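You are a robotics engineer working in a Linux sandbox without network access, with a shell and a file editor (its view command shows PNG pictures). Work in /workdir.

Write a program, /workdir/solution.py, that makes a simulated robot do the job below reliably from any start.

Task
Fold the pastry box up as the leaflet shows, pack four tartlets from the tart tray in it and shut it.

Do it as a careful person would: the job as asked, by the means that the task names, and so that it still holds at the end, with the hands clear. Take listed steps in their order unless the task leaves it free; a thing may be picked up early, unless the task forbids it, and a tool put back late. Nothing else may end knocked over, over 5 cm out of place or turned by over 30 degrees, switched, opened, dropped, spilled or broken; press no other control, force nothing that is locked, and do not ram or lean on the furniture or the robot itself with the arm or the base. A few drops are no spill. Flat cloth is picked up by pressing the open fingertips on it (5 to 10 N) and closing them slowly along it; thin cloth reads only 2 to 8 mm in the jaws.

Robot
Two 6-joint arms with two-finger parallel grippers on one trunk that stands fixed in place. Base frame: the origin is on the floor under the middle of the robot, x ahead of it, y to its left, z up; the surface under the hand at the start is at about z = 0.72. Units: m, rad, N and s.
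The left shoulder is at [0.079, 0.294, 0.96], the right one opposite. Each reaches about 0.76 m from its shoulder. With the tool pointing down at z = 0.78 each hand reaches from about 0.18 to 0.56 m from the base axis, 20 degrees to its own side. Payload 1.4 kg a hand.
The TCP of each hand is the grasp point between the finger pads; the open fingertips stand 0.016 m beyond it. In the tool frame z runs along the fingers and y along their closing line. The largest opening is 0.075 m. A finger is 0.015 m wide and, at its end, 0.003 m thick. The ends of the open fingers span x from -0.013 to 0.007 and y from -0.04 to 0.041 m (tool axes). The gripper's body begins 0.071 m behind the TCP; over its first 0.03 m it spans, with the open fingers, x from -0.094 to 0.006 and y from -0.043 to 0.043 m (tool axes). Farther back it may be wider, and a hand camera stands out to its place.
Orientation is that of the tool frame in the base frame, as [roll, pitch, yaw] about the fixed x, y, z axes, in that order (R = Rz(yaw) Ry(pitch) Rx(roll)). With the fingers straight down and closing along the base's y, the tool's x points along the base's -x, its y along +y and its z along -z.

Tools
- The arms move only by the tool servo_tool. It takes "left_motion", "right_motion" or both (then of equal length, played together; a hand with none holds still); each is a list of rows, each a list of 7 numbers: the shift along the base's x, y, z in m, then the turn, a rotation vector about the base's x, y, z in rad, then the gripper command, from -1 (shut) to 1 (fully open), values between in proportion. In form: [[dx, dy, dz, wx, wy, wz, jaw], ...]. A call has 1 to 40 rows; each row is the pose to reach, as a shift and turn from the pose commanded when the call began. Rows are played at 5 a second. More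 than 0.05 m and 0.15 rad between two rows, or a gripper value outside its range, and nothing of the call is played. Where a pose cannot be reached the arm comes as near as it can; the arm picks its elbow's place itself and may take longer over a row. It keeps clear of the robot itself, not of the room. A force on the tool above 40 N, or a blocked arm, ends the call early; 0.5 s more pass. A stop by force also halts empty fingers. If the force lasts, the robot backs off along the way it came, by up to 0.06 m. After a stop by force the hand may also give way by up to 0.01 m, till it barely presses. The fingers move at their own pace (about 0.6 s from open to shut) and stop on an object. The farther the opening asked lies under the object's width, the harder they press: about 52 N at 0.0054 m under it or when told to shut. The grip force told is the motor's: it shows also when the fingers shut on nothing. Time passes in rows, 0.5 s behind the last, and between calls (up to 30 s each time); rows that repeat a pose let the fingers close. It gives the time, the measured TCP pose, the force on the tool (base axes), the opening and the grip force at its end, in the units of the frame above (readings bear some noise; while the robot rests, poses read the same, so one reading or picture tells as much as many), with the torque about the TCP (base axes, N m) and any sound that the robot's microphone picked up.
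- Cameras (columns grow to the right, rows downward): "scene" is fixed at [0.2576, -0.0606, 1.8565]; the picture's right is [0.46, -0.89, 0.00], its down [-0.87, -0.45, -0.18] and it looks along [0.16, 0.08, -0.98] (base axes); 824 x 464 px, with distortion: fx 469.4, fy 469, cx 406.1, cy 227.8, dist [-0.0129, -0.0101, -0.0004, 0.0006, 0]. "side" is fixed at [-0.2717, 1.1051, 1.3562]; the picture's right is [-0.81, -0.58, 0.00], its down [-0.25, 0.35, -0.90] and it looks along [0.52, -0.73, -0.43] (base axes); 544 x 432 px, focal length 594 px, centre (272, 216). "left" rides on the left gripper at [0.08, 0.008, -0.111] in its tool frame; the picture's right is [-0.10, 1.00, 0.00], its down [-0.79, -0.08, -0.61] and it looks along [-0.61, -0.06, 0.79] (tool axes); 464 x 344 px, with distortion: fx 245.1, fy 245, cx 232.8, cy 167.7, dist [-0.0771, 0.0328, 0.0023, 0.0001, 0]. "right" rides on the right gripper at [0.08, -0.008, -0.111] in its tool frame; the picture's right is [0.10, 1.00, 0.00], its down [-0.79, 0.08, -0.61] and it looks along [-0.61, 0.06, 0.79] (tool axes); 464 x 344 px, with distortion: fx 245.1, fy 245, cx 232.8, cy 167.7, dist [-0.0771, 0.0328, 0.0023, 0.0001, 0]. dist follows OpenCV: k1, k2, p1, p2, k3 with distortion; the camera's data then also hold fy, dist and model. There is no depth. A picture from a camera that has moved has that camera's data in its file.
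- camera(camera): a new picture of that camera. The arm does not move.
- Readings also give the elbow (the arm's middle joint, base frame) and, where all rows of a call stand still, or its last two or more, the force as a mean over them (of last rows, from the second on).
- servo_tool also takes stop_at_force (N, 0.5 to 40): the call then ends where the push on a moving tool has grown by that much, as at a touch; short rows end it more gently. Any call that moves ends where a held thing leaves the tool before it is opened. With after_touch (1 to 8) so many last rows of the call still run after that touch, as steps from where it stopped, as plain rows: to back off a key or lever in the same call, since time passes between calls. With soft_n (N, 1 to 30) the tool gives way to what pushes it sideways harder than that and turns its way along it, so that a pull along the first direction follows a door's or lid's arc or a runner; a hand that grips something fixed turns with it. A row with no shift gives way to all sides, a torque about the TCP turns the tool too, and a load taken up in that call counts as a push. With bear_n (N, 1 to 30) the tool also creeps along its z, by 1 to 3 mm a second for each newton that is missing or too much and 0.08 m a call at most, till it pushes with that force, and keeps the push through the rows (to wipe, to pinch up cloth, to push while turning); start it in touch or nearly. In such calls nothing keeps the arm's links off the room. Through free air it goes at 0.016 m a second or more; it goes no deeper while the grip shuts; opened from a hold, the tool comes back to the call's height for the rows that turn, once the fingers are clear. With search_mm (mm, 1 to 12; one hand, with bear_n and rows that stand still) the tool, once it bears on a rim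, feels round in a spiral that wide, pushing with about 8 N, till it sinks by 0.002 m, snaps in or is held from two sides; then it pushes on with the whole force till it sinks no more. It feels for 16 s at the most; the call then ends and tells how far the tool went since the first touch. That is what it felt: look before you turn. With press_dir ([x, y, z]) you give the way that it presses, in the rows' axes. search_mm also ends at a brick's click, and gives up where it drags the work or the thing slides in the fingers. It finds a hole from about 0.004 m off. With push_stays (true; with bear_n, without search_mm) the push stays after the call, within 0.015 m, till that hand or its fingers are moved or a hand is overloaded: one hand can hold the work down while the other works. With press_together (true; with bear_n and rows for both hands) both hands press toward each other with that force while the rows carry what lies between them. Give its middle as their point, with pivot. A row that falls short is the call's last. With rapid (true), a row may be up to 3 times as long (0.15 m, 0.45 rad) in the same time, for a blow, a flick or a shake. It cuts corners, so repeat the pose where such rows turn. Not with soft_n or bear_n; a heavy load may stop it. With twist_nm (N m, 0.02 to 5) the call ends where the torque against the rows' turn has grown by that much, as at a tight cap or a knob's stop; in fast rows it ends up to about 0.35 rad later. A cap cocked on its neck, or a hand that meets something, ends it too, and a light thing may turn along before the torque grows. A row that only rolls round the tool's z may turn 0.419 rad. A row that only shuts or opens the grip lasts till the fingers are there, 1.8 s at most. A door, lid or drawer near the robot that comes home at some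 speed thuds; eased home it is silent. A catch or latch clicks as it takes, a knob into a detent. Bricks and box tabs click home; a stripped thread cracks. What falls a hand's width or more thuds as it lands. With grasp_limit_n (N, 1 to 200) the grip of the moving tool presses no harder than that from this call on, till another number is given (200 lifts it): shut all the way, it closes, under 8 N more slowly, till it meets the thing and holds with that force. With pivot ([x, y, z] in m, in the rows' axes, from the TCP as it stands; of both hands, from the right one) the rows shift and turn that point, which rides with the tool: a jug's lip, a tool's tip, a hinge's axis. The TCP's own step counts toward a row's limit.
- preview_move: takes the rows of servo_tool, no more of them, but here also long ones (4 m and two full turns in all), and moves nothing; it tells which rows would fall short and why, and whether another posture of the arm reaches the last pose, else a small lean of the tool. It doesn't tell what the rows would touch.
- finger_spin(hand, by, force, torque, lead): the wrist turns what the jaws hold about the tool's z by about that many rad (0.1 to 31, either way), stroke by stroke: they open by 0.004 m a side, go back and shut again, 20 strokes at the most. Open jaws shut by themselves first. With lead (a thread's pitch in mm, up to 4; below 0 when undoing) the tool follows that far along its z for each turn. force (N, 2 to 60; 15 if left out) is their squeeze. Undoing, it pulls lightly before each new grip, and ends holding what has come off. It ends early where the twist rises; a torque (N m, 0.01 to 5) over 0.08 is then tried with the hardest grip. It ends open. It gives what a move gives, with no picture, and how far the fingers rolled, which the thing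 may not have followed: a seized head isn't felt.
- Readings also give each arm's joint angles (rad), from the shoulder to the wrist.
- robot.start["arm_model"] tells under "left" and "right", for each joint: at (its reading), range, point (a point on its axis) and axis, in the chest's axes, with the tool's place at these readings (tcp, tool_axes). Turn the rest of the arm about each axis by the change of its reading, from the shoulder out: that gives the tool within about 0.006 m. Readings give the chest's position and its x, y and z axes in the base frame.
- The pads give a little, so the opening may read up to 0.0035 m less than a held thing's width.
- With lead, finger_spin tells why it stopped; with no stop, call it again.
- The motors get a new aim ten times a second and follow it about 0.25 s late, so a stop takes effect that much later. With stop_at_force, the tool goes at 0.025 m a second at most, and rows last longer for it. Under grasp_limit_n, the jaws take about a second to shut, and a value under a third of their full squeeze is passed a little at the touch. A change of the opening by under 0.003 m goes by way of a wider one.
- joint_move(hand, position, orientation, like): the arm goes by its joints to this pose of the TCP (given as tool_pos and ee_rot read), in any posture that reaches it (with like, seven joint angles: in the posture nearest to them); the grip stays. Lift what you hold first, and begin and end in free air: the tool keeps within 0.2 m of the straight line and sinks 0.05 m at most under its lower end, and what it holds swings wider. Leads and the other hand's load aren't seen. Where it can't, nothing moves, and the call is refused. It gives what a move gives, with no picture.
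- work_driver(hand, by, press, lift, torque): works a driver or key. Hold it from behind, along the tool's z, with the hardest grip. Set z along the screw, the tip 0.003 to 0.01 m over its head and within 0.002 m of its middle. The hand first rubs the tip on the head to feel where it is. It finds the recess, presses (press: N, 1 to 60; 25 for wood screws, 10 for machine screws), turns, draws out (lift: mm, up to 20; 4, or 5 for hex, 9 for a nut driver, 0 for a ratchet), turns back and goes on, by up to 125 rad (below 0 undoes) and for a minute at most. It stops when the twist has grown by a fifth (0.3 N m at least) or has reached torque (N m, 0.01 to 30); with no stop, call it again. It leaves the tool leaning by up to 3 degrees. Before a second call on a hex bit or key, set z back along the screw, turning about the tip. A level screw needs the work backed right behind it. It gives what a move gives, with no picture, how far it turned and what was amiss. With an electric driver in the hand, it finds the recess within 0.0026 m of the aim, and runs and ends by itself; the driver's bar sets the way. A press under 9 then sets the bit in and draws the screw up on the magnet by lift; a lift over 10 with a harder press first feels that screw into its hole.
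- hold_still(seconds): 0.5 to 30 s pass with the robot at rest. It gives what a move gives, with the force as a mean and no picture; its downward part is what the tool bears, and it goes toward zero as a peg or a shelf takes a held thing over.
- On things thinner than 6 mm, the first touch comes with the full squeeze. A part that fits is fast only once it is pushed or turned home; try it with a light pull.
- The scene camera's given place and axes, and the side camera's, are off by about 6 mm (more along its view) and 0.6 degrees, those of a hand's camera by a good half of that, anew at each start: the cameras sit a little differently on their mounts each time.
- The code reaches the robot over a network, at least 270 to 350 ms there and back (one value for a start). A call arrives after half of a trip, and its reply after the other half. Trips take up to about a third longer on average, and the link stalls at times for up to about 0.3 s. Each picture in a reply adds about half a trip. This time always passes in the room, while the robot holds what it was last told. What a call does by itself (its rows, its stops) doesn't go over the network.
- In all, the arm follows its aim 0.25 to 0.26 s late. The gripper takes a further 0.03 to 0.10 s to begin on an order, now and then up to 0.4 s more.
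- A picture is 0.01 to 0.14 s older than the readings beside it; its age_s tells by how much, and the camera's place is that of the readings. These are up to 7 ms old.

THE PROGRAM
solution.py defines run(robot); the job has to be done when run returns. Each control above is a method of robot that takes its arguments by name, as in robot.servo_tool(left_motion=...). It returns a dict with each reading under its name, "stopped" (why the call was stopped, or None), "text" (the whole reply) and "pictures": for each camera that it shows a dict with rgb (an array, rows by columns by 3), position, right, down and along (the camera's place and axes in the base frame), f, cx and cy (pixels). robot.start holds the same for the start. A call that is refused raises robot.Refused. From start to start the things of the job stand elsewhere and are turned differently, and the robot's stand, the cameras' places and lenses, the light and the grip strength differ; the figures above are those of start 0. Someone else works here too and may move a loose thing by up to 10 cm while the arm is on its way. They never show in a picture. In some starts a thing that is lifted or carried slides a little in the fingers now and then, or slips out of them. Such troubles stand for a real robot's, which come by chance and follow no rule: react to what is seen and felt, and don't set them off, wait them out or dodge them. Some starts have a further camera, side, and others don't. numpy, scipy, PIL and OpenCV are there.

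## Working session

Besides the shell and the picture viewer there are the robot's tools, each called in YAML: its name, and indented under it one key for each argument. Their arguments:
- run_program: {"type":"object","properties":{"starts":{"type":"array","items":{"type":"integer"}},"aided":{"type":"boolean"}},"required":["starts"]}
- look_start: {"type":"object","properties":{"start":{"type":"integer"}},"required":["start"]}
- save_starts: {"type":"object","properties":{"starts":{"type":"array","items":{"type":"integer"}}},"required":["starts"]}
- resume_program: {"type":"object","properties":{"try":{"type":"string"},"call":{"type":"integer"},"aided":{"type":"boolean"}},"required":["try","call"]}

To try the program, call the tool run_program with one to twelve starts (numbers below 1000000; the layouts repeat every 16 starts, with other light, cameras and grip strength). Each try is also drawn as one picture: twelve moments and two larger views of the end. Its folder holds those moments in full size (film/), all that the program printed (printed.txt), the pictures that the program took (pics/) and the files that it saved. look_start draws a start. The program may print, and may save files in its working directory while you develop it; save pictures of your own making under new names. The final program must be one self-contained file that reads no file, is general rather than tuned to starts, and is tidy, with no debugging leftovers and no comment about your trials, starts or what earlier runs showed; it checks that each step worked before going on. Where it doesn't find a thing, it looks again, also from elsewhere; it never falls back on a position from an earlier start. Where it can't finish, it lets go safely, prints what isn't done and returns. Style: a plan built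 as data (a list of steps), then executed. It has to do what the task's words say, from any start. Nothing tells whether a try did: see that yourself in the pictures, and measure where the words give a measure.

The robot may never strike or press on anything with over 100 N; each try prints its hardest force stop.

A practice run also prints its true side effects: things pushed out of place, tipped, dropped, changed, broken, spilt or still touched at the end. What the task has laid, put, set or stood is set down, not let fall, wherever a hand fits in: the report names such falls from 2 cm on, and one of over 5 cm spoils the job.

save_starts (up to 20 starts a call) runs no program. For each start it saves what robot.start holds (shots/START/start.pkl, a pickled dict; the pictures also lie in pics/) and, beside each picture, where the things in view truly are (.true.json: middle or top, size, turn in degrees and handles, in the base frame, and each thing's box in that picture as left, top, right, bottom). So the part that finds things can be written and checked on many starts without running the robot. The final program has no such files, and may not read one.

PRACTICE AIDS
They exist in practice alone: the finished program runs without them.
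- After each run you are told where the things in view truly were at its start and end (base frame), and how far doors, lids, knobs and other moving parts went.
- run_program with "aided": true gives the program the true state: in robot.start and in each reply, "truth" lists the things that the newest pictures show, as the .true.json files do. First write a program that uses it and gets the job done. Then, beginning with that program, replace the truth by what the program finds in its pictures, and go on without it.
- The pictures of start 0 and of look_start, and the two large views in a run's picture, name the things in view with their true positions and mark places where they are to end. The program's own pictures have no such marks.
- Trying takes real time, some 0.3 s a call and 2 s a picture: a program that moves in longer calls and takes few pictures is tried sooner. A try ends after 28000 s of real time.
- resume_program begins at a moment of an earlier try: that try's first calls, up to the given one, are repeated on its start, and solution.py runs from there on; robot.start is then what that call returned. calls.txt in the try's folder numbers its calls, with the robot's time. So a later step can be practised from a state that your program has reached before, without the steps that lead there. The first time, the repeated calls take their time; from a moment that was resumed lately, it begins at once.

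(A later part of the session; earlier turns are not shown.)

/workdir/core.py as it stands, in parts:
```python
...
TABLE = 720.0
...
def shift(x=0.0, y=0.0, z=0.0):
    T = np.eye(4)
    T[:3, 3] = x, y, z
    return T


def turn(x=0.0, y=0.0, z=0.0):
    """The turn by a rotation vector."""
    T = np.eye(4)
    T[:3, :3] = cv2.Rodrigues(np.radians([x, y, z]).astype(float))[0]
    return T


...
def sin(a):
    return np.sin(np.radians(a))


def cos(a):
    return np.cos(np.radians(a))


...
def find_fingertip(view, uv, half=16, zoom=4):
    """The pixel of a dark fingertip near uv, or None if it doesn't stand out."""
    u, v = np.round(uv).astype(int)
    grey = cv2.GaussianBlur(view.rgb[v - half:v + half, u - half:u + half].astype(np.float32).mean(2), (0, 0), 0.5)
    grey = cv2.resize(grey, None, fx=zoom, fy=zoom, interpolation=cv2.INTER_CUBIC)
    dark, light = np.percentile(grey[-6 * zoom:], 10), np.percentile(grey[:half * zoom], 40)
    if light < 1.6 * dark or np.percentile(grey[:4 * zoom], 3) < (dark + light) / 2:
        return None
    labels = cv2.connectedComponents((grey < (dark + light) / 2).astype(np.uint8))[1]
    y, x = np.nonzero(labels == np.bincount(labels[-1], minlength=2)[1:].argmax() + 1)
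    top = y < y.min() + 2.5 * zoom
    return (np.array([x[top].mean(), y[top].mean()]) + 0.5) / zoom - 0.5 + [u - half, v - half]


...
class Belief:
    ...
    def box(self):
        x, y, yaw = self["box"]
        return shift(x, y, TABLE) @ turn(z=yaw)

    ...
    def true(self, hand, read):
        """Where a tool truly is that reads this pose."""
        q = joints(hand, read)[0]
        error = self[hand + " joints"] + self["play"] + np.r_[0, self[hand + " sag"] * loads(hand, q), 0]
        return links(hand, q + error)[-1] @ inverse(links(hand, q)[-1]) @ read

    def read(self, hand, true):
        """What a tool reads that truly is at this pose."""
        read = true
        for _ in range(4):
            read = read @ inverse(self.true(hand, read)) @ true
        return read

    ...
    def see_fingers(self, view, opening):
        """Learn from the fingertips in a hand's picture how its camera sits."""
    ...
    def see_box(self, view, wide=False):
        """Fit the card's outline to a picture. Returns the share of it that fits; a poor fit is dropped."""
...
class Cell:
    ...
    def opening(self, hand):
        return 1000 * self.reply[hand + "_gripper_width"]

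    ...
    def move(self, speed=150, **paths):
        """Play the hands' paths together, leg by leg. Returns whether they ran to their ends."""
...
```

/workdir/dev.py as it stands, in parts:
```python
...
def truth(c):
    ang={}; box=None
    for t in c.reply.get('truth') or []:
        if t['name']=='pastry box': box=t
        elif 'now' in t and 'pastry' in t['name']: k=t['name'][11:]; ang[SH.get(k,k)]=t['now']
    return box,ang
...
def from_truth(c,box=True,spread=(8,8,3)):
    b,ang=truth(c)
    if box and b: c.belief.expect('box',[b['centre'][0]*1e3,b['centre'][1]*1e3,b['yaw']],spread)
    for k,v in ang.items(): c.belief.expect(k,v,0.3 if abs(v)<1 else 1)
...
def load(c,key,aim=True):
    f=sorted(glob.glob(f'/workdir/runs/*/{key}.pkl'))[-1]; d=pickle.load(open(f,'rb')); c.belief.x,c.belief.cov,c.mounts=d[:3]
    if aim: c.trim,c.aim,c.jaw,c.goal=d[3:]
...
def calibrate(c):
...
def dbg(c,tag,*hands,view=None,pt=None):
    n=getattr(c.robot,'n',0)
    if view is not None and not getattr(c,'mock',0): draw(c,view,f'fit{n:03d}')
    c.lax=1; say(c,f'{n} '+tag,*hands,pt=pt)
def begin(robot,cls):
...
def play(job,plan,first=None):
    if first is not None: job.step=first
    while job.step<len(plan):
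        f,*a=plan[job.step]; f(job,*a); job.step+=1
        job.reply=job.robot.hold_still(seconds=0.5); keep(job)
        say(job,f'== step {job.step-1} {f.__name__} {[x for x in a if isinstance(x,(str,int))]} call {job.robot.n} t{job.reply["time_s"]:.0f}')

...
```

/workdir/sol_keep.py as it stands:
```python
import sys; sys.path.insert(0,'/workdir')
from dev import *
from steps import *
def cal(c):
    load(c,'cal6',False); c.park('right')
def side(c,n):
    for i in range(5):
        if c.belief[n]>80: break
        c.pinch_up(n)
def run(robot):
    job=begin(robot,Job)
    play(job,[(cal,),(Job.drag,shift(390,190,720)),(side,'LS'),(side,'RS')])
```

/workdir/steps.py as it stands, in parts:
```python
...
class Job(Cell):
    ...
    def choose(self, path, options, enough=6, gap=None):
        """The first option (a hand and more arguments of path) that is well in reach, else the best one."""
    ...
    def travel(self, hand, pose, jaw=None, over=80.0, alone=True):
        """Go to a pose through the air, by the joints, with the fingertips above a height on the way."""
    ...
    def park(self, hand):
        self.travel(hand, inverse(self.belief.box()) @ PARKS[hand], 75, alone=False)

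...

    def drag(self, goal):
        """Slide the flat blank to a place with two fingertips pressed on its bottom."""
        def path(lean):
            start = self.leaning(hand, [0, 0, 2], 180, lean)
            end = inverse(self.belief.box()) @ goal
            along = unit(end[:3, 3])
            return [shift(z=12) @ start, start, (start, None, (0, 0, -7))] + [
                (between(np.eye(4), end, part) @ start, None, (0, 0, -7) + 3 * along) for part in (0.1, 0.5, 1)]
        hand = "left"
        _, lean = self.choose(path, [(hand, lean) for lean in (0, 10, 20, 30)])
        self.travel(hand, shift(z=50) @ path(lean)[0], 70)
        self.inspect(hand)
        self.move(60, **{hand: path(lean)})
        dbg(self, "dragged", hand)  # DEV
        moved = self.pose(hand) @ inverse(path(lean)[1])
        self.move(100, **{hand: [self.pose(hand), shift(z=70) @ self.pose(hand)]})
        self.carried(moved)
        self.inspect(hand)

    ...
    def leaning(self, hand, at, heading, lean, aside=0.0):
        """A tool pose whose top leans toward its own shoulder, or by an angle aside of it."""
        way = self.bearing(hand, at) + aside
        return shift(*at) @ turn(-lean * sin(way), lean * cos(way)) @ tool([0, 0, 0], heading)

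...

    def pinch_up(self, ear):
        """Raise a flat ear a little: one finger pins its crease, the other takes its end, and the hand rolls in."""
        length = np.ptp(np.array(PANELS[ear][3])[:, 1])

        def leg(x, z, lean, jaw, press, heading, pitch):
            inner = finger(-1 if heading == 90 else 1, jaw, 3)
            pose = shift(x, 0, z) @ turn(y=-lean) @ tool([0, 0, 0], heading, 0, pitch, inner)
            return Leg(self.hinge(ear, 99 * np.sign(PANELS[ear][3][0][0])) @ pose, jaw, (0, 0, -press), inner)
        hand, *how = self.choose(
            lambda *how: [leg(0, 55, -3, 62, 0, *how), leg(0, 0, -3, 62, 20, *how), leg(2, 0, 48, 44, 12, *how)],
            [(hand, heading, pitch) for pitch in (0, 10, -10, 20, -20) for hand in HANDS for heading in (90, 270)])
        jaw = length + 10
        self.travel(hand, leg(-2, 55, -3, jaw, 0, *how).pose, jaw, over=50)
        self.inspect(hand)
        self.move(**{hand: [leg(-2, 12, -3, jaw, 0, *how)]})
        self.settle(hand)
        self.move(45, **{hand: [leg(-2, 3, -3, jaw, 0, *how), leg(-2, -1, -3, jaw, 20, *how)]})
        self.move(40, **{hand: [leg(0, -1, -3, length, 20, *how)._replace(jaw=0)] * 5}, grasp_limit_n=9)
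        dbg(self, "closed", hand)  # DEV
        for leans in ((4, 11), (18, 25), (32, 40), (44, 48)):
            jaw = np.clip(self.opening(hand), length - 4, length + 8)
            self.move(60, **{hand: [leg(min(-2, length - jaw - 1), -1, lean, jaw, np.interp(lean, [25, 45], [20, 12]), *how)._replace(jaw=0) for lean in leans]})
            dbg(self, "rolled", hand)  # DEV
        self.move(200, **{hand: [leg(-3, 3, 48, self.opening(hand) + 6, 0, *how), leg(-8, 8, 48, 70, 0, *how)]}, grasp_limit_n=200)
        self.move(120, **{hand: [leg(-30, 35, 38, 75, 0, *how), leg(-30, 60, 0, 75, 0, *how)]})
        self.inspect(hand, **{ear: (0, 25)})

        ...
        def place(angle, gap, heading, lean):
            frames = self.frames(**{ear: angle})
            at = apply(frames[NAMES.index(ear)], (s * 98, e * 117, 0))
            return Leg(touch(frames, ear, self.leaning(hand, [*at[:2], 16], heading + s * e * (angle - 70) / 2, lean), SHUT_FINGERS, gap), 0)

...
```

```bash
cd /workdir; python3 - <<'E'
import json,glob,numpy as np
for n in range(16):
    th={}
    for f in glob.glob(f'shots/{n}/pics/*.true.json'):
        for t in json.load(open(f))['things']: th.setdefault(t['name'],[]).append(t)
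    b=th['pastry box'][0]; tr=th.get('tart tray',[None])[0]
    ts=sorted({tuple(np.round(np.array(t['centre'][:2])*1000).astype(int).tolist()) for t in th.get('tartlet',[])})
    print(n,np.round(np.array(b['centre'][:2])*1000),b['yaw'],'tray',tr and (np.round(np.array(tr['centre'][:2])*1000),tr['yaw']),ts)
E
python3 - <<'E'
s=open('/workdir/steps.py').read()
s=s.replace('''    def drag(self, goal):''','''    def calibrate(self, hand):
        """Look at the flat blank from several sides, to learn how an arm and its camera are off."""
        side, seen = 1 if hand == "left" else -1, []
        for k, (offset, turned) in enumerate([((0, 0, 150), 0), ((0, 60, 100), -55), ((0, -40, 90), 50), ((-20, 40, 50), -10)]):
            at = self.belief.box()[:3, :3].T @ (np.array(offset) * [1, side, 1])

            def path(lean, nearer):
                bearing = self.bearing(hand, at)
                return [self.leaning(hand, at + nearer * np.array([cos(bearing), sin(bearing), 0]), bearing + side * turned, lean)]
            _, *how = self.choose(path, [(hand, lean, nearer) for nearer in (0, 40, -40, 80) for lean in (0, 10, 20, 30)])
            self.travel(hand, path(*how)[0], 75, over=50)
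            view = self.view(hand)
            seen.append(any(seen) or self.belief.see_fingers(view, self.opening(hand)))
            share = self.belief.see_box(view, wide=k < 2)
            dbg(self, f"cal {share:.2f} {seen[-1]}", hand, view=view)  # DEV

    def place_blank(self, place):
        for _ in range(4):
            off = self.belief["box"] - place
            if np.hypot(*off[:2]) < 20 and abs(off[2]) < 7:
                return
            self.drag(shift(*place[:2], TABLE) @ turn(z=place[2]))

    def drag(self, goal):''')
s=s.replace("start = self.leaning(hand, [0, 0, 2], 180, lean)","start = self.leaning(hand, [0, 0, 2], 180 - self.belief[\"box\"][2] / 2 - np.degrees(np.arctan2(goal[1, 0], goal[0, 0])) / 2, lean)")
s=s.replace("def pinch_up(self, ear):","def pinch_up(self, ear, speed=60, squeeze=9, top=48):")
a=s.index("        for leans in ((4, 11)"); b=s.index("        self.move(200, **{hand: [leg(-3, 3, 48")
s=s[:a]+'''        self.move(speed, **{hand: [leg(-2, -1, lean, length, np.interp(lean, [25, 45], [20, 12]), *how)._replace(jaw=0) for lean in np.linspace(-3, top, 4)[1:]]})
        dbg(self, "rolled", hand)  # DEV
'''+s[b:]
s=s.replace("[leg(-3, 3, 48, self.opening(hand) + 6, 0, *how), leg(-8, 8, 48, 70, 0, *how)]","[leg(-3, 3, top, self.opening(hand) + 6, 0, *how), leg(-8, 8, top, 70, 0, *how)]").replace("._replace(jaw=0)] * 5}, grasp_limit_n=9)","._replace(jaw=0)] * 5}, grasp_limit_n=squeeze)")
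open('/workdir/steps.py','w').write(s)
E
cp solution.py sol_keep.py
cat > solution.py <<'E'
import sys; sys.path.insert(0,'/workdir')
from dev import *
from steps import *
J=Job
def first(c):
    from_truth(c); c.park('right')
def trial(c,ear,k):
    v=[(60,9,48),(150,9,48),(60,15,48),(150,5,48)][(k+int(c.robot.start['left_tool_pos'][0]*1e4))%4]
    c.pinch_up(ear,*v); print('RESULT',ear,*v,round(truth(c)[1].get(ear,-1)))
def run(robot):
    job=begin(robot,Job)
    play(job,[(first,),(J.calibrate,'left'),(J.place_blank,(410,190,0)),(J.calibrate,'right'),(trial,'LBE',0),(trial,'RBE',1),(trial,'LFE',2),(trial,'RFE',3)])
E
time python3 mock.py 1 7 14 2>&1 | grep -v choose| tail -22
```

```text
0 [398. 245.] 11.0 tray None [(358, -16), (427, -51), (486, -98), (554, -133)]
1 [283. 138.] 21.0 tray (array([434., -89.]), -73.0) [(326, -127), (397, -96), (472, -81), (542, -51)]
2 [460. 165.] -7.0 tray None [(342, -47), (418, -59), (489, -87), (564, -100)]
3 [447.  81.] 16.0 tray (array([ 555., -290.]), -117.0) [(451, -241), (523, -269), (587, -310), (658, -338)]
4 [380.  90.] 29.0 tray None [(346, -205), (420, -185), (496, -181), (570, -160)]
5 [329. 148.] -15.0 tray None [(315, -308), (365, -250), (426, -204), (476, -146)]
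6 [465. 142.] -3.0 tray (array([ 536., -120.]), -98.0) [(422, -109), (499, -111), (573, -130), (649, -132)]
7 [352. -18.] -15.0 tray (array([ 410., -312.]), 75.0) [(299, -287), (374, -299), (446, -326), (521, -337)]
8 [493. 166.] 14.0 tray (array([ 519., -117.]), -100.0) [(406, -102), (482, -107), (556, -128), (632, -132)]
9 [423.   3.] 8.0 tray (array([ 579., -227.]), 103.0) [(468, -257), (541, -232), (617, -223), (689, -198)]
10 [467. 170.] -21.0 tray None [(454, -104), (509, -157), (552, -220), (607, -273)]
11 [330.  72.] 11.0 tray (array([ 392., -296.]), 132.0) [(310, -375), (361, -318), (423, -273), (473, -216)]
12 [453. 164.] -11.0 tray (array([ 508., -129.]), -97.0) [(394, -118), (471, -120), (545, -137), (622, -139)]
13 [431. 116.] -174.0 tray None [(490, -259), (566, -246), (642, -248), (717, -235)]
14 [455. 301.] 19.0 tray None [(450, -59), (521, -86), (586, -127), (657, -154)]
15 [449. 165.] -23.0 tray (array([ 500., -262.]), -100.0) [(387, -247), (464, -252), (537, -273), (613, -278)]
Traceback (most recent call last):
  File "/workdir/mock.py", line 47, in <module>
    with contextlib.redirect_stdout(buf): solution.run(m)
                                          ~~~~~~~~~~~~^^^
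  File "/workdir/solution.py", line 12, in run
    play(job,[(first,),(J.calibrate,'left'),(J.place_blank,(410,190,0)),(J.calibrate,'right'),(trial,'LBE',0),(trial,'RBE',1),(trial,'LFE',2),(trial,'RFE',3)])
    ~~~~^^^^^^^^^^^^^^^^^^^^^^^^^^^^^^^^^^^^^^^^^^^^^^^^^^^^^^^^^^^^^^^^^^^^^^^^^^^^^^^^^^^^^^^^^^^^^^^^^^^^^^^^^^^^^^^^^^^^^^^^^^^^^^^^^^^^^^^^^^^^^^^^^^^^^^^
  File "/workdir/dev.py", line 127, in play
    f,*a=plan[job.step]; f(job,*a); job.step+=1
                         ~^^^^^^^^
  File "/workdir/steps.py", line 151, in calibrate
    seen.append(any(seen) or self.belief.see_fingers(view, self.opening(hand)))
                             ~~~~~~~~~~~~~~~~~~~~~~~^^^^^^^^^^^^^^^^^^^^^^^^^^
  File "/workdir/core.py", line 445, in see_fingers
    found = [find_fingertip(view, uv) for uv in pixels()]
             ~~~~~~~~~~~~~~^^^^^^^^^^
  File "/workdir/core.py", line 356, in find_fingertip
    top = y < y.min() + 2.5 * zoom
              ~~~~~^^
ValueError: zero-size array to reduction operation minimum which has no identity
real	0m0.546s
user	0m0.642s
sys	0m0.050s
```

```bash
cd /workdir; sed -i 's/if light < 1.6 \* dark or/if light <= 1.6 * dark or/' core.py; time python3 mock.py 1 7 14 2>&1 | grep -v "choose.*slack [0-9]"| tail -22
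```

```text
start 1 calls 42 rows 351
start 7 calls 42 rows 359
start 14 calls 42 rows 338
real	0m11.647s
user	0m15.984s
sys	0m0.154s
```

run_program:
  starts: [0,1,2,3,4,5,7,8,9,10,11,14]
  aided: true

```text
start 0: the program ran to its end; ended at 167 s after 88 calls; force stops 0; side effects: none; picture: runs/063_start0/film.png
truly, at the start (base frame, m): pastry box middle [0.398, 0.245, 0.721], turned 11.0 degrees; tartlet middle [0.358, -0.016, 0.733], turned -123.0 degrees; pastry box inside top [0.397, 0.246, 0.723], turned 11.0 degrees; tartlet middle [0.554, -0.133, 0.733], turned -54.0 degrees; tartlet middle [0.427, -0.051, 0.733], turned -100.0 degrees; tartlet middle [0.486, -0.098, 0.733], turned -77.0 degrees; pastry box left side middle [0.299, 0.226, 0.721], turned to 0.0 degrees (shut 90.0, open 0.0); pastry box left front ear middle [0.32, 0.122, 0.721], turned to 0.0 degrees (shut 90.0, open 0.0); pastry box front wall middle [0.418, 0.141, 0.721], turned to -0.0 degrees (shut 90.0, open 0.0); pastry box wall top middle [0.422, 0.12, 0.721], turned to 0.0 degrees (shut 90.0, open 0.0); pastry box inner wall middle [0.426, 0.099, 0.721], turned to 0.0 degrees (shut 90.0, open 0.0); pastry box left back ear middle [0.28, 0.328, 0.721], turned to 0.0 degrees (shut 90.0, open 0.0); pastry box back wall middle [0.378, 0.348, 0.721], turned to -0.0 degrees (shut 90.0, open 0.0); pastry box right side middle [0.496, 0.264, 0.721], turned to 0.0 degrees (shut 90.0, open 0.0); pastry box right front ear middle [0.516, 0.16, 0.721], turned to 0.0 degrees (shut 90.0, open 0.0); pump valve middle [0.32, -0.407, 0.73], turned -90.0 degrees
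truly, at the end (base frame, m): pastry box middle [0.408, 0.202, 0.722], turned 9.0 degrees; tartlet middle [0.351, -0.032, 0.733], turned -119.0 degrees; pastry box inside top [0.408, 0.204, 0.723], turned 9.0 degrees; tartlet middle [0.554, -0.136, 0.733], turned -49.0 degrees; tartlet middle [0.421, -0.062, 0.733], turned -96.0 degrees; tartlet middle [0.483, -0.106, 0.733], turned -73.0 degrees; pastry box right front ear middle [0.522, 0.114, 0.73], turned to 21.9 degrees (shut 90.0, open 0.0); pastry box right side middle [0.507, 0.217, 0.722], turned to -0.1 degrees (shut 90.0, open 0.0); pastry box front wall middle [0.424, 0.098, 0.722], turned to 0.4 degrees (shut 90.0, open 0.0); pastry box wall top middle [0.427, 0.077, 0.722], turned to 0.2 degrees (shut 90.0, open 0.0); pastry box inner wall middle [0.43, 0.055, 0.722], turned to 0.1 degrees (shut 90.0, open 0.0); pastry box left front ear middle [0.325, 0.085, 0.731], turned to 23.4 degrees (shut 90.0, open 0.0); pastry box right back ear middle [0.491, 0.32, 0.722], turned to 0.1 degrees (shut 90.0, open 0.0); pastry box left side middle [0.309, 0.188, 0.722], turned to 0.0 degrees (shut 90.0, open 0.0); pastry box back wall middle [0.393, 0.307, 0.722], turned to -0.0 degrees (shut 90.0, open 0.0); tart tray middle [0.452, -0.085, 0.724], turned -119.0 degrees
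truly, parts that move: pastry box left side turns from 90 (shut) to 0 (open) degrees: 0 at the start, -0.2 to 0.1 on the way, 0 at the end; pastry box left front ear turns from 90 (shut) to 0 (open) degrees: 0 at the start, 0 to 51.9 on the way, 23.4 at the end; pastry box front wall turns from 90 (shut) to 0 (open) degrees: -0 at the start, -0 to 0.4 on the way, 0.4 at the end; pastry box wall top turns from 90 (shut) to 0 (open) degrees: 0 at the start, 0 to 0.2 on the way, 0.2 at the end; pastry box inner wall turns from 90 (shut) to 0 (open) degrees: 0 at the start, 0 to 0.1 on the way, 0.1 at the end; pastry box left back ear turns from 90 (shut) to 0 (open) degrees: 0 at the start, 0 to 1.3 on the way, 1.3 at the end; pastry box back wall turns from 90 (shut) to 0 (open) degrees: -0 at the start, -0.2 to 0.1 on the way, -0 at the end; pastry box right side turns from 90 (shut) to 0 (open) degrees: 0 at the start, -0.2 to 0.2 on the way, -0.1 at the end
6 see 0.87 d1.1  | box -3 7 2 y0 t0  
choose left 0 slack 39
18 see 0.86 d0.4  | box -5 6 2 y0 t0  
19 dragged | l -1.7 -20.3 1.3 F -2 4 6 w69.9 | box -5 -1 1 y0 t0  
21 see 0.88 d1.6  | box -4 9 1 y2 t0  
choose left 0 slack 39
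23 see 0.86 d1.0  | box -4 8 1 y1 t0  
24 dragged | l -2.9 -11.2 1.5 F -2 3 4 w69.8 | box -5 5 1 y1 t0  
26 see 0.85 d0.8  | box -3 11 1 y2 t0  
choose left 0 slack 39
28 see 0.86 d0.4  | box -5 9 1 y2 t0  
29 dragged | l -2.8 -6.8 1.2 F -3 3 9 w69.9 | box -5 8 1 y1 t0  
31 see 0.86 d1.7  | box -4 10 1 y1 t0  
== step 2 place_blank [] call 32 t58 | box -4 10 1 y1 t0  
choose right 30 40 slack 7
35 cal 0.95 True | r -20.9 -37.8 168.8 F -3 -3 -2 w75.1 | box -5 8 1 y0 t0  
choose right 30 0 slack 24
37 cal 0.95 True | r -7.3 -61.4 98.9 F 1 0 0 w75.1 | box -5 8 1 y0 t0  
choose right 30 80 slack 24
39 cal 0.92 True | r -46.8 -19.3 92.0 F 0 -1 0 w75.1 | box -5 8 1 y0 t0  
choose right 30 0 slack 19
41 cal 0.96 True | r -25.5 -38.1 51.5 F -0 -0 1 w75.1 | box -5 8 1 y0 t0  
== step 3 calibrate ['right'] call 42 t82 | box -5 8 1 y0 t0  
choose left 90 0 slack 12
45 see 0.94 d0.7  | box -5 6 1 y0 t0  
49 closed | l -95.0 108.4 -0.8 F -1 0 23 w51.6 g5 | box -5 6 2 y0 t0  
50 rolled | l -95.1 87.4 8.2 F 2 -2 11 w20.9 | box -4 7 2 y0 t0 LBE1 
53 see 0.93 d0.7  | box -5 5 1 y-0 t0 LBE1 
RESULT LBE 150 5 48 1
== step 4 trial ['LBE', 0] call 54 t106 | box -5 5 1 y-0 t0 LBE1 
choose left 90 10 slack 9
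56 see 0.96 d0.3  | box -3 4 1 y0 t0 LBE1 
60 closed | l 99.5 108.2 -1.0 F -1 0 22 w51.6 g6 | box -4 5 1 y0 t0 LBE1 
61 rolled | l 100.3 83.5 1.5 F 4 -3 9 w0.0 g30 | box -3 5 1 y1 t0 LBE1 
64 see 0.96 d0.3  | box -5 5 2 y1 t0 LBE1 
RESULT RBE 60 9 48 0
== step 5 trial ['RBE', 1] call 65 t126 | box -5 5 2 y1 t0 LBE1 
choose left 270 0 slack 12
67 see 0.83 d0.6  | box -4 8 2 y1 t0 LBE1 
71 closed | l -96.2 -109.7 -0.0 F 1 1 24 w50.2 g6 | box -3 6 2 y1 t0 LBE1 
72 rolled | l -94.3 -99.3 19.6 F 1 1 15 w43.0 g6 | box -4 6 2 y1 t0 LFE52 LBE1 
75 see 0.81 d0.6  | box -3 8 2 y1 t0 LFE23 LBE1 
RESULT LFE 150 9 48 23
== step 6 trial ['LFE', 2] call 76 t145 | box -3 8 2 y1 t0 LFE23 LBE1 
choose left 270 20 slack 15
78 see 0.90 d0.1  | box -3 7 2 y1 t0 LFE23 
83 closed | l 100.2 -108.8 0.4 F -2 -0 21 w48.6 g10 | box -2 6 2 y-0 t0 LFE23 
84 rolled | l 103.7 -96.9 20.5 F -0 -1 13 w41.5 g8 | box -1 6 2 y-0 t0 RFE52 LFE23 
87 see 0.84 d0.5  | box -2 9 2 y1 t0 RFE22 LFE23 
RESULT RFE 60 15 48 22
== step 7 trial ['RFE', 3] call 88 t167 | box -2 9 2 y1 t0 RFE22 LFE23

start 1: the program ran to its end; ended at 145 s after 78 calls; force stops 0; side effects: none; picture: runs/063_start1/film.png
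truly, at the start (base frame, m): pastry box middle [0.283, 0.138, 0.721], turned 21.0 degrees; tartlet middle [0.472, -0.081, 0.733], turned -27.0 degrees; pastry box inside top [0.282, 0.14, 0.723], turned 21.0 degrees; tartlet middle [0.542, -0.051, 0.733], turned -4.0 degrees; tartlet middle [0.326, -0.127, 0.733], turned -73.0 degrees; tartlet middle [0.397, -0.096, 0.733], turned -50.0 degrees; pastry box right side middle [0.377, 0.174, 0.721], turned to 0.0 degrees (shut 90.0, open 0.0); pastry box right front ear middle [0.414, 0.074, 0.721], turned to 0.0 degrees (shut 90.0, open 0.0); tart tray middle [0.434, -0.089, 0.724], turned -73.0 degrees; pastry box front wall middle [0.32, 0.04, 0.721], turned to -0.0 degrees (shut 90.0, open 0.0); pastry box right back ear middle [0.339, 0.271, 0.721], turned to 0.0 degrees (shut 90.0, open 0.0); pastry box wall top middle [0.328, 0.019, 0.721], turned to 0.0 degrees (shut 90.0, open 0.0); pastry box inner wall middle [0.336, -0.001, 0.721], turned to 0.0 degrees (shut 90.0, open 0.0); pastry box back wall middle [0.246, 0.237, 0.721], turned to -0.0 degrees (shut 90.0, open 0.0); hopper lid middle [0.31, -0.357, 0.736], turned -90.0 degrees; pastry box left side middle [0.189, 0.103, 0.721], turned to 0.0 degrees (shut 90.0, open 0.0)
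truly, at the end (base frame, m): pastry box middle [0.381, 0.17, 0.722], turned 24.0 degrees; tartlet middle [0.472, -0.081, 0.733], turned -27.0 degrees; pastry box inside top [0.381, 0.171, 0.723], turned 24.0 degrees; tartlet middle [0.542, -0.051, 0.733], turned -4.0 degrees; tartlet middle [0.326, -0.127, 0.733], turned -73.0 degrees; tartlet middle [0.397, -0.096, 0.733], turned -50.0 degrees; pastry box right front ear middle [0.516, 0.114, 0.722], turned to 0.2 degrees (shut 90.0, open 0.0); pastry box right side middle [0.473, 0.211, 0.722], turned to -0.1 degrees (shut 90.0, open 0.0); pastry box front wall middle [0.424, 0.074, 0.722], turned to 0.1 degrees (shut 90.0, open 0.0); pastry box wall top middle [0.433, 0.054, 0.722], turned to -0.0 degrees (shut 90.0, open 0.0); pastry box inner wall middle [0.442, 0.034, 0.722], turned to -0.0 degrees (shut 90.0, open 0.0); leaflet middle [0.63, 0.255, 0.853], turned -83.0 degrees; pastry box right back ear middle [0.431, 0.305, 0.729], turned to 20.3 degrees (shut 90.0, open 0.0); pastry box left front ear middle [0.333, 0.034, 0.73], turned to 22.7 degrees (shut 90.0, open 0.0); hopper lid middle [0.31, -0.357, 0.736], turned -90.0 degrees; pastry box back wall middle [0.339, 0.266, 0.722], turned to -0.0 degrees (shut 90.0, open 0.0)
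truly, parts that move: pastry box right side turns from 90 (shut) to 0 (open) degrees: 0 at the start, -0.2 to 0.2 on the way, -0.1 at the end; pastry box right front ear turns from 90 (shut) to 0 (open) degrees: 0 at the start, 0 to 0.2 on the way, 0.2 at the end; pastry box front wall turns from 90 (shut) to 0 (open) degrees: -0 at the start, -0 to 0.2 on the way, 0.1 at the end; pastry box right back ear turns from 90 (shut) to 0 (open) degrees: 0 at the start, 0 to 50.6 on the way, 20.3 at the end; pastry box wall top turns from 90 (shut) to 0 (open) degrees: 0 at the start, 0 to 0 on the way, -0 at the end; pastry box inner wall turns from 90 (shut) to 0 (open) degrees: 0 at the start, 0 to 0 on the way, -0 at the end; pastry box back wall turns from 90 (shut) to 0 (open) degrees: -0 at the start, -0.1 to 0.2 on the way, -0 at the end; pastry box left side turns from 90 (shut) to 0 (open) degrees: 0 at the start, 0 to 0.3 on the way, -0 at the end
 -2 3 0 w75.1 | box 6 -3 1 y1 t0  
choose left 0 0 slack 14
10 cal 0.87 True | l -7.8 44.8 49.1 F 1 -2 0 w75.1 | box 5 -1 1 y1 t0  
== step 1 calibrate ['left'] call 11 t21 | box 5 -1 1 y1 t0  
choose left 0 slack 3
13 see 0.84 d0.8  | box 6 -3 1 y1 t0  
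14 dragged | l 146.5 4.2 -2.6 F -3 -0 4 w69.6 | box 113 -6 1 y7 t0  
16 see 0.12 d1.1  | box -28 -20 1 y26 t0  
== step 2 place_blank [] call 17 t35 | box -28 -20 1 y26 t0  
choose right 30 40 slack 7
20 cal 0.99 True | r 7.8 -13.6 165.9 F -3 -2 1 w74.9 | box -11 6 1 y6 t0  
choose right 20 0 slack 18
22 cal 0.94 True | r -23.2 -50.9 105.7 F 2 0 -0 w74.9 | box -8 10 1 y3 t0  
choose right 30 40 slack 22
24 cal 0.96 True | r -17.5 17.0 92.8 F -1 -0 1 w74.9 | box -7 11 1 y3 t0  
choose right 20 0 slack 16
26 cal 0.99 True | r -33.5 -26.9 53.3 F 1 0 -0 w74.9 | box -6 12 1 y2 t0  
== step 3 calibrate ['right'] call 27 t59 | box -6 12 1 y2 t0  
choose left 90 -10 slack 6
30 see 0.89 d0.8  | box 7 -6 1 y0 t0  
35 closed | l -94.6 108.4 -0.2 F 3 3 15 w42.1 g12 | box 7 -4 1 y0 t0 LBE1 left hand out of reach, : row 1 (row 1: the arm would meet the robot's body; short by 0.007 m and 0.035 rad)
36 rolled | l -97.3 97.5 13.1 F -3 -1 16 w37.4 g7 | box 8 -3 1 y1 t0 LBE53 
39 see 0.93 d1.2  | box 6 -6 2 y1 t0 LBE19 
RESULT LBE 60 9 48 19
== step 4 trial ['LBE', 0] call 40 t83 | box 6 -6 2 y1 t0 LBE19 
choose left 90 10 slack 15
42 see 0.94 d0.7  | box 7 -12 2 y1 t0 LBE19 
48 closed | l 97.4 108.2 -4.1 F 0 0 19 w44.3 g8 | box 6 -10 1 y1 t0 LBE19 
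49 rolled | l 96.3 96.1 12.9 F 1 1 11 w37.9 g9 | box 5 -9 2 y1 t0 RBE51 LBE19 
52 see 0.97 d1.0  | box 5 -11 2 y1 t0 RBE20 LBE19 
RESULT RBE 150 9 48 20
== step 5 trial ['RBE', 1] call 53 t104 | box 5 -11 2 y1 t0 RBE20 LBE19 
choose left 270 -10 slack 6
55 see 0.91 d0.8  | box 7 -4 2 y-0 t0 LBE19 
61 closed | l -93.6 -109.1 -3.1 F 0 0 19 w48.9 g12 | box 7 -7 2 y-0 t0 LBE19 
62 rolled | l -92.8 -99.3 18.6 F -0 0 13 w42.7 g10 | box 7 -6 2 y-0 t0 LFE51 LBE19 
65 see 0.83 d0.2  | box 6 -4 2 y-0 t0 LFE23 LBE19 
RESULT LFE 60 15 48 23
== step 6 trial ['LFE', 2] call 66 t125 | box 6 -4 2 y-0 t0 LFE23 LBE19 
choose left 270 20 slack 15
68 see 0.91 d0.7  | box 6 -5 2 y-1 t0 LFE23 RBE20 
73 closed | l 98.1 -108.6 -3.0 F -1 0 20 w51.5 g3 | box 6 -6 2 y-1 t0 LFE23 RBE20 
74 rolled | l 99.7 -87.6 9.1 F -0 3 14 w21.2 | box 7 -6 2 y-1 t0 RBE20 LFE23 
77 see 0.91 d1.0  | box 6 -4 2 y-0 t0 RBE20 LFE23 
RESULT RFE 150 5 48 0
== step 7 trial ['RFE', 3] call 78 t145 | box 6 -4 2 y-0 t0 RBE20 LFE23

start 2: the program ran to its end; ended at 144 s after 75 calls; force stops 0; side effects: none; picture: runs/063_start2/film.png
truly, at the start (base frame, m): pastry box middle [0.46, 0.165, 0.721], turned -7.0 degrees; tartlet middle [0.564, -0.1, 0.733], turned 74.0 degrees; pastry box inside top [0.46, 0.167, 0.723], turned -7.0 degrees; tartlet middle [0.418, -0.059, 0.733], turned 120.0 degrees; tartlet middle [0.489, -0.087, 0.733], turned 97.0 degrees; tartlet middle [0.342, -0.047, 0.733], turned 143.0 degrees; pump valve middle [0.32, -0.457, 0.73], turned -90.0 degrees; seal ring middle [0.395, -0.532, 0.724], turned -90.0 degrees; seal ring middle [0.395, -0.457, 0.724], turned -90.0 degrees; pump barrel middle [0.48, -0.457, 0.755], turned -90.0 degrees; push bar middle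 [0.302, -0.7, 0.732], turned -90.0 degrees; hopper lid middle [0.41, -0.357, 0.736], turned -90.0 degrees; pastry box left side middle [0.361, 0.177, 0.721], turned to 0.0 degrees (shut 90.0, open 0.0); pastry box left front ear middle [0.348, 0.072, 0.721], turned to 0.0 degrees (shut 90.0, open 0.0); piston middle [0.555, -0.532, 0.769], turned -90.0 degrees; jam filler base middle [0.459, -0.7, 0.753], turned -90.0 degrees
truly, at the end (base frame, m): pastry box middle [0.414, 0.19, 0.722], turned -5.0 degrees; tartlet middle [0.564, -0.1, 0.733], turned 74.0 degrees; pastry box inside top [0.414, 0.191, 0.723], turned -5.0 degrees; tartlet middle [0.418, -0.059, 0.733], turned 120.0 degrees; tartlet middle [0.489, -0.087, 0.733], turned 97.0 degrees; tartlet middle [0.342, -0.047, 0.733], turned 143.0 degrees; pastry box right front ear middle [0.505, 0.077, 0.73], turned to 21.2 degrees (shut 90.0, open 0.0); pastry box right side middle [0.514, 0.181, 0.722], turned to -0.0 degrees (shut 90.0, open 0.0); pastry box front wall middle [0.405, 0.085, 0.722], turned to 0.2 degrees (shut 90.0, open 0.0); pastry box wall top middle [0.403, 0.063, 0.722], turned to -0.0 degrees (shut 90.0, open 0.0); pastry box inner wall middle [0.401, 0.041, 0.722], turned to -0.0 degrees (shut 90.0, open 0.0); tart tray middle [0.453, -0.073, 0.724], turned 74.0 degrees; pastry box left front ear middle [0.306, 0.094, 0.73], turned to 22.8 degrees (shut 90.0, open 0.0); pastry box right back ear middle [0.523, 0.285, 0.722], turned to 1.0 degrees (shut 90.0, open 0.0); pastry box left side middle [0.314, 0.198, 0.722], turned to -0.0 degrees (shut 90.0, open 0.0); pastry box back wall middle [0.423, 0.294, 0.722], turned to -0.0 degrees (shut 90.0, open 0.0)
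truly, parts that move: pastry box left side turns from 90 (shut) to 0 (open) degrees: 0 at the start, -0.1 to 0.2 on the way, -0 at the end; pastry box left front ear turns from 90 (shut) to 0 (open) degrees: 0 at the start, 0 to 52 on the way, 22.8 at the end; pastry box left back ear turns from 90 (shut) to 0 (open) degrees: 0 at the start, 0 to 53.1 on the way, 23.2 at the end; pastry box front wall turns from 90 (shut) to 0 (open) degrees: -0 at the start, -0 to 0.2 on the way, 0.2 at the end; pastry box wall top turns from 90 (shut) to 0 (open) degrees: 0 at the start, 0 to 0 on the way, -0 at the end; pastry box right side turns from 90 (shut) to 0 (open) degrees: 0 at the start, -0.2 to 0.2 on the way, -0 at the end; pastry box back wall turns from 90 (shut) to 0 (open) degrees: -0 at the start, -0.1 to 0.2 on the way, -0 at the end; pastry box right front ear turns from 90 (shut) to 0 (open) degrees: 0 at the start, 0 to 51.3 on the way, 21.2 at the end
75.3 | box -12 2 1 y0 t0  
choose left 0 0 slack 13
8 cal 0.92 True | l 4.5 -37.6 91.5 F -1 0 -1 w75.3 | box -13 2 1 y0 t0  
choose left 0 0 slack 31
10 cal 0.88 True | l -26.9 36.4 47.3 F -0 -1 -1 w75.3 | box -14 2 1 y0 t0  
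== step 1 calibrate ['left'] call 11 t22 | box -14 2 1 y0 t0  
choose left 0 slack 19
13 see 0.86 d1.4  | box -13 4 1 y0 t0  
14 dragged | l -55.2 22.1 3.8 F 7 -1 8 w70.1 | box -62 17 1 y0 t0  
16 see 0.89 d0.3  | box -12 1 1 y-0 t0  
== step 2 place_blank [] call 17 t34 | box -12 1 1 y-0 t0  
choose right 30 40 slack 7
20 cal 0.99 True | r -12.9 -25.9 174.5 F -1 -2 1 w75.1 | box -12 1 1 y-0 t0  
choose right 30 0 slack 27
22 cal 0.98 True | r 9.3 -62.1 97.9 F 3 5 -1 w75.1 | box -12 0 1 y0 t0  
choose right 30 40 slack 7
24 cal 0.98 True | r -24.2 5.0 93.3 F -1 -1 0 w75.1 | box -12 1 1 y0 t0  
choose right 30 0 slack 22
26 cal 0.99 True | r -13.8 -42.7 48.2 F -0 1 -1 w75.1 | box -12 1 1 y0 t0  
== step 3 calibrate ['right'] call 27 t58 | box -12 1 1 y0 t0  
choose left 90 0 slack 12
30 see 0.95 d0.3  | box -12 1 1 y0 t0  
35 closed | l -94.2 106.3 0.8 F -1 0 25 w47.0 g12 | box -12 3 2 y0 t0  
36 rolled | l -94.2 94.2 18.4 F -2 -0 16 w40.3 g13 | box -12 2 2 y0 t0 LBE53 
39 see 0.96 d0.5  | box -13 1 1 y0 t0 LBE23 
RESULT LBE 60 15 48 23
== step 4 trial ['LBE', 0] call 40 t82 | box -13 1 1 y0 t0 LBE23 
choose left 90 10 slack 7
42 see 0.96 d0.4  | box -13 -1 1 y1 t0 LBE23 
46 closed | l 100.9 107.9 1.1 F -2 -0 22 w52.0 g5 | box -13 -0 2 y1 t0 LBE23 
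47 rolled | l 103.5 83.7 4.0 F -3 -1 11 w0.0 | box -11 1 2 y2 t0 RBE1 LBE23 
50 see 0.97 d0.6  | box -12 -1 1 y1 t0 RBE1 LBE23 
RESULT RBE 150 5 48 1
== step 5 trial ['RBE', 1] call 51 t103 | box -12 -1 1 y1 t0 RBE1 LBE23 
choose left 270 0 slack 12
53 see 0.89 d0.9  | box -13 3 1 y1 t0 LBE23 
59 closed | l -94.7 -109.7 2.4 F -1 1 24 w49.4 g6 | box -14 1 2 y1 t0 LBE23 
60 rolled | l -92.7 -98.7 20.2 F 0 3 14 w43.1 g10 | box -13 1 2 y1 t0 LFE52 LBE23 
63 see 0.87 d0.4  | box -13 4 2 y1 t0 LFE23 LBE23 
RESULT LFE 60 9 48 23
== step 6 trial ['LFE', 2] call 64 t124 | box -13 4 2 y1 t0 LFE23 LBE23 
choose left 270 20 slack 15
66 see 0.89 d0.5  | box -13 2 2 y1 t0 LFE23 RBE1 
70 closed | l 99.7 -109.0 3.1 F -2 1 23 w50.5 g6 | box -13 0 2 y1 t0 LFE23 RBE1 
71 rolled | l 102.6 -96.2 21.8 F -4 1 15 w42.1 g12 | box -13 1 2 y1 t0 RFE51 RBE1 LFE23 
74 see 0.79 d0.6  | box -13 6 2 y0 t0 RFE21 LFE23 RBE1 
RESULT RFE 150 9 48 21
== step 7 trial ['RFE', 3] call 75 t144 | box -13 6 2 y0 t0 RFE21 LFE23 RBE1

start 3: the program ran to its end; ended at 174 s after 94 calls; force stops 0; side effects: none; picture: runs/063_start3/film.png
truly, at the start (base frame, m): pastry box middle [0.447, 0.081, 0.721], turned 16.0 degrees; tartlet middle [0.523, -0.269, 0.733], turned -94.0 degrees; pastry box inside top [0.446, 0.083, 0.723], turned 16.0 degrees; tartlet middle [0.658, -0.338, 0.733], turned -48.0 degrees; tartlet middle [0.451, -0.241, 0.733], turned -117.0 degrees; tartlet middle [0.587, -0.31, 0.733], turned -71.0 degrees; pastry box left side middle [0.35, 0.054, 0.721], turned to 0.0 degrees (shut 90.0, open 0.0); pastry box left front ear middle [0.379, -0.048, 0.721], turned to 0.0 degrees (shut 90.0, open 0.0); pastry box left back ear middle [0.323, 0.155, 0.721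], turned to 0.0 degrees (shut 90.0, open 0.0); pastry box front wall middle [0.475, -0.02, 0.721], turned to -0.0 degrees (shut 90.0, open 0.0); pastry box wall top middle [0.481, -0.041, 0.721], turned to 0.0 degrees (shut 90.0, open 0.0); tart tray middle [0.555, -0.29, 0.724], turned -117.0 degrees; pastry box back wall middle [0.418, 0.182, 0.721], turned to -0.0 degrees (shut 90.0, open 0.0); pastry box inner wall middle [0.487, -0.062, 0.721], turned to 0.0 degrees (shut 90.0, open 0.0); pastry box left lid wing middle [0.303, 0.257, 0.721], turned to 0.0 degrees (shut 90.0, open 0.0); hopper lid middle [0.46, -0.507, 0.736], turned -90.0 degrees
truly, at the end (base frame, m): pastry box middle [0.409, 0.189, 0.722], turned 10.0 degrees; tartlet middle [0.523, -0.269, 0.733], turned -94.0 degrees; pastry box inside top [0.408, 0.191, 0.723], turned 10.0 degrees; tartlet middle [0.658, -0.338, 0.733], turned -48.0 degrees; tartlet middle [0.451, -0.241, 0.733], turned -117.0 degrees; tartlet middle [0.587, -0.31, 0.733], turned -71.0 degrees; pastry box right front ear middle [0.525, 0.102, 0.728], turned to 16.1 degrees (shut 90.0, open 0.0); pastry box right side middle [0.507, 0.206, 0.722], turned to 0.0 degrees (shut 90.0, open 0.0); pastry box front wall middle [0.426, 0.085, 0.722], turned to 0.3 degrees (shut 90.0, open 0.0); pastry box wall top middle [0.43, 0.064, 0.722], turned to -0.0 degrees (shut 90.0, open 0.0); pastry box inner wall middle [0.434, 0.043, 0.722], turned to -0.0 degrees (shut 90.0, open 0.0); pastry box right back ear middle [0.49, 0.308, 0.728], turned to 17.5 degrees (shut 90.0, open 0.0); pastry box left front ear middle [0.328, 0.068, 0.722], turned to 0.9 degrees (shut 90.0, open 0.0); pastry box left side middle [0.31, 0.172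, 0.722], turned to -0.0 degrees (shut 90.0, open 0.0); pastry box back wall middle [0.391, 0.293, 0.722], turned to -0.0 degrees (shut 90.0, open 0.0); leaflet middle [0.767, 0.08, 0.853], turned -108.0 degrees
truly, parts that move: pastry box left side turns from 90 (shut) to 0 (open) degrees: 0 at the start, -0.2 to 0.4 on the way, -0 at the end; pastry box left front ear turns from 90 (shut) to 0 (open) degrees: 0 at the start, 0 to 0.9 on the way, 0.9 at the end; pastry box left back ear turns from 90 (shut) to 0 (open) degrees: 0 at the start, 0 to 52.4 on the way, 23.6 at the end; pastry box front wall turns from 90 (shut) to 0 (open) degrees: -0 at the start, -0 to 0.3 on the way, 0.3 at the end; pastry box wall top turns from 90 (shut) to 0 (open) degrees: 0 at the start, 0 to 0 on the way, -0 at the end; pastry box back wall turns from 90 (shut) to 0 (open) degrees: -0 at the start, -0.1 to 0.2 on the way, -0 at the end; pastry box inner wall turns from 90 (shut) to 0 (open) degrees: 0 at the start, 0 to 0 on the way, -0 at the end; pastry box left lid wing turns from 90 (shut) to 0 (open) degrees: 0 at the start, 0 to 0 on the way, 0 at the end
 -4 1 y2 t0  
19 dragged | l -1.6 25.2 1.6 F 4 -4 6 w69.9 | box 0 12 1 y1 t0  
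21 see 0.83 d0.7  | box -0 -6 1 y2 t0  
choose left 0 slack 39
23 see 0.86 d0.2  | box -0 -5 1 y2 t0  
24 dragged | l -3.6 8.8 1.4 F 2 -2 7 w70.2 | box -2 -2 1 y1 t0  
26 see 0.86 d0.2  | box 1 -6 1 y2 t0  
choose left 0 slack 39
28 see 0.86 d1.4  | box -0 -6 1 y2 t0  
29 dragged | l -0.5 5.9 1.3 F 2 -2 6 w70.1 | box -1 -4 1 y2 t0  
31 see 0.86 d0.6  | box 1 -5 1 y2 t0  
== step 2 place_blank [] call 32 t61 | box 1 -5 1 y2 t0  
choose right 30 40 slack 9
35 cal 0.21 True | r -27.0 -28.8 151.1 F 1 1 -0 w75.3 | box 1 -5 1 y2 t0  
choose right 20 0 slack 6
37 cal 0.82 True | r -6.7 -35.9 133.3 F -1 -2 1 w75.3 | box -0 -5 1 y1 t0  
choose right 30 40 slack 9
39 cal 0.99 True | r -23.8 10.0 87.6 F -0 0 0 w75.3 | box -2 -7 1 y0 t0  
choose right 30 0 slack 23
41 cal 0.79 True | r -27.7 -38.0 46.3 F -0 -1 0 w75.3 | box -3 -8 1 y0 t0  
== step 3 calibrate ['right'] call 42 t85 | box -3 -8 1 y0 t0  
choose left 90 0 slack 11
45 see 0.83 d0.1  | box 0 -8 1 y-0 t0  
50 closed | l -95.5 107.5 -1.3 F -0 1 22 w47.5 g10 | box 0 -7 2 y-0 t0  
51 rolled | l -98.2 94.9 15.6 F -2 -1 13 w39.5 g14 | box 0 -7 2 y-0 t0 LBE52 
54 see 0.82 d1.0  | box -0 -7 2 y-0 t0 LBE24 
RESULT LBE 150 9 48 24
== step 4 trial ['LBE', 0] call 55 t109 | box -0 -7 2 y-0 t0 LBE24 
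choose left 90 10 slack 8
57 see 0.98 d0.7  | box 0 -15 2 y0 t0 LBE24 
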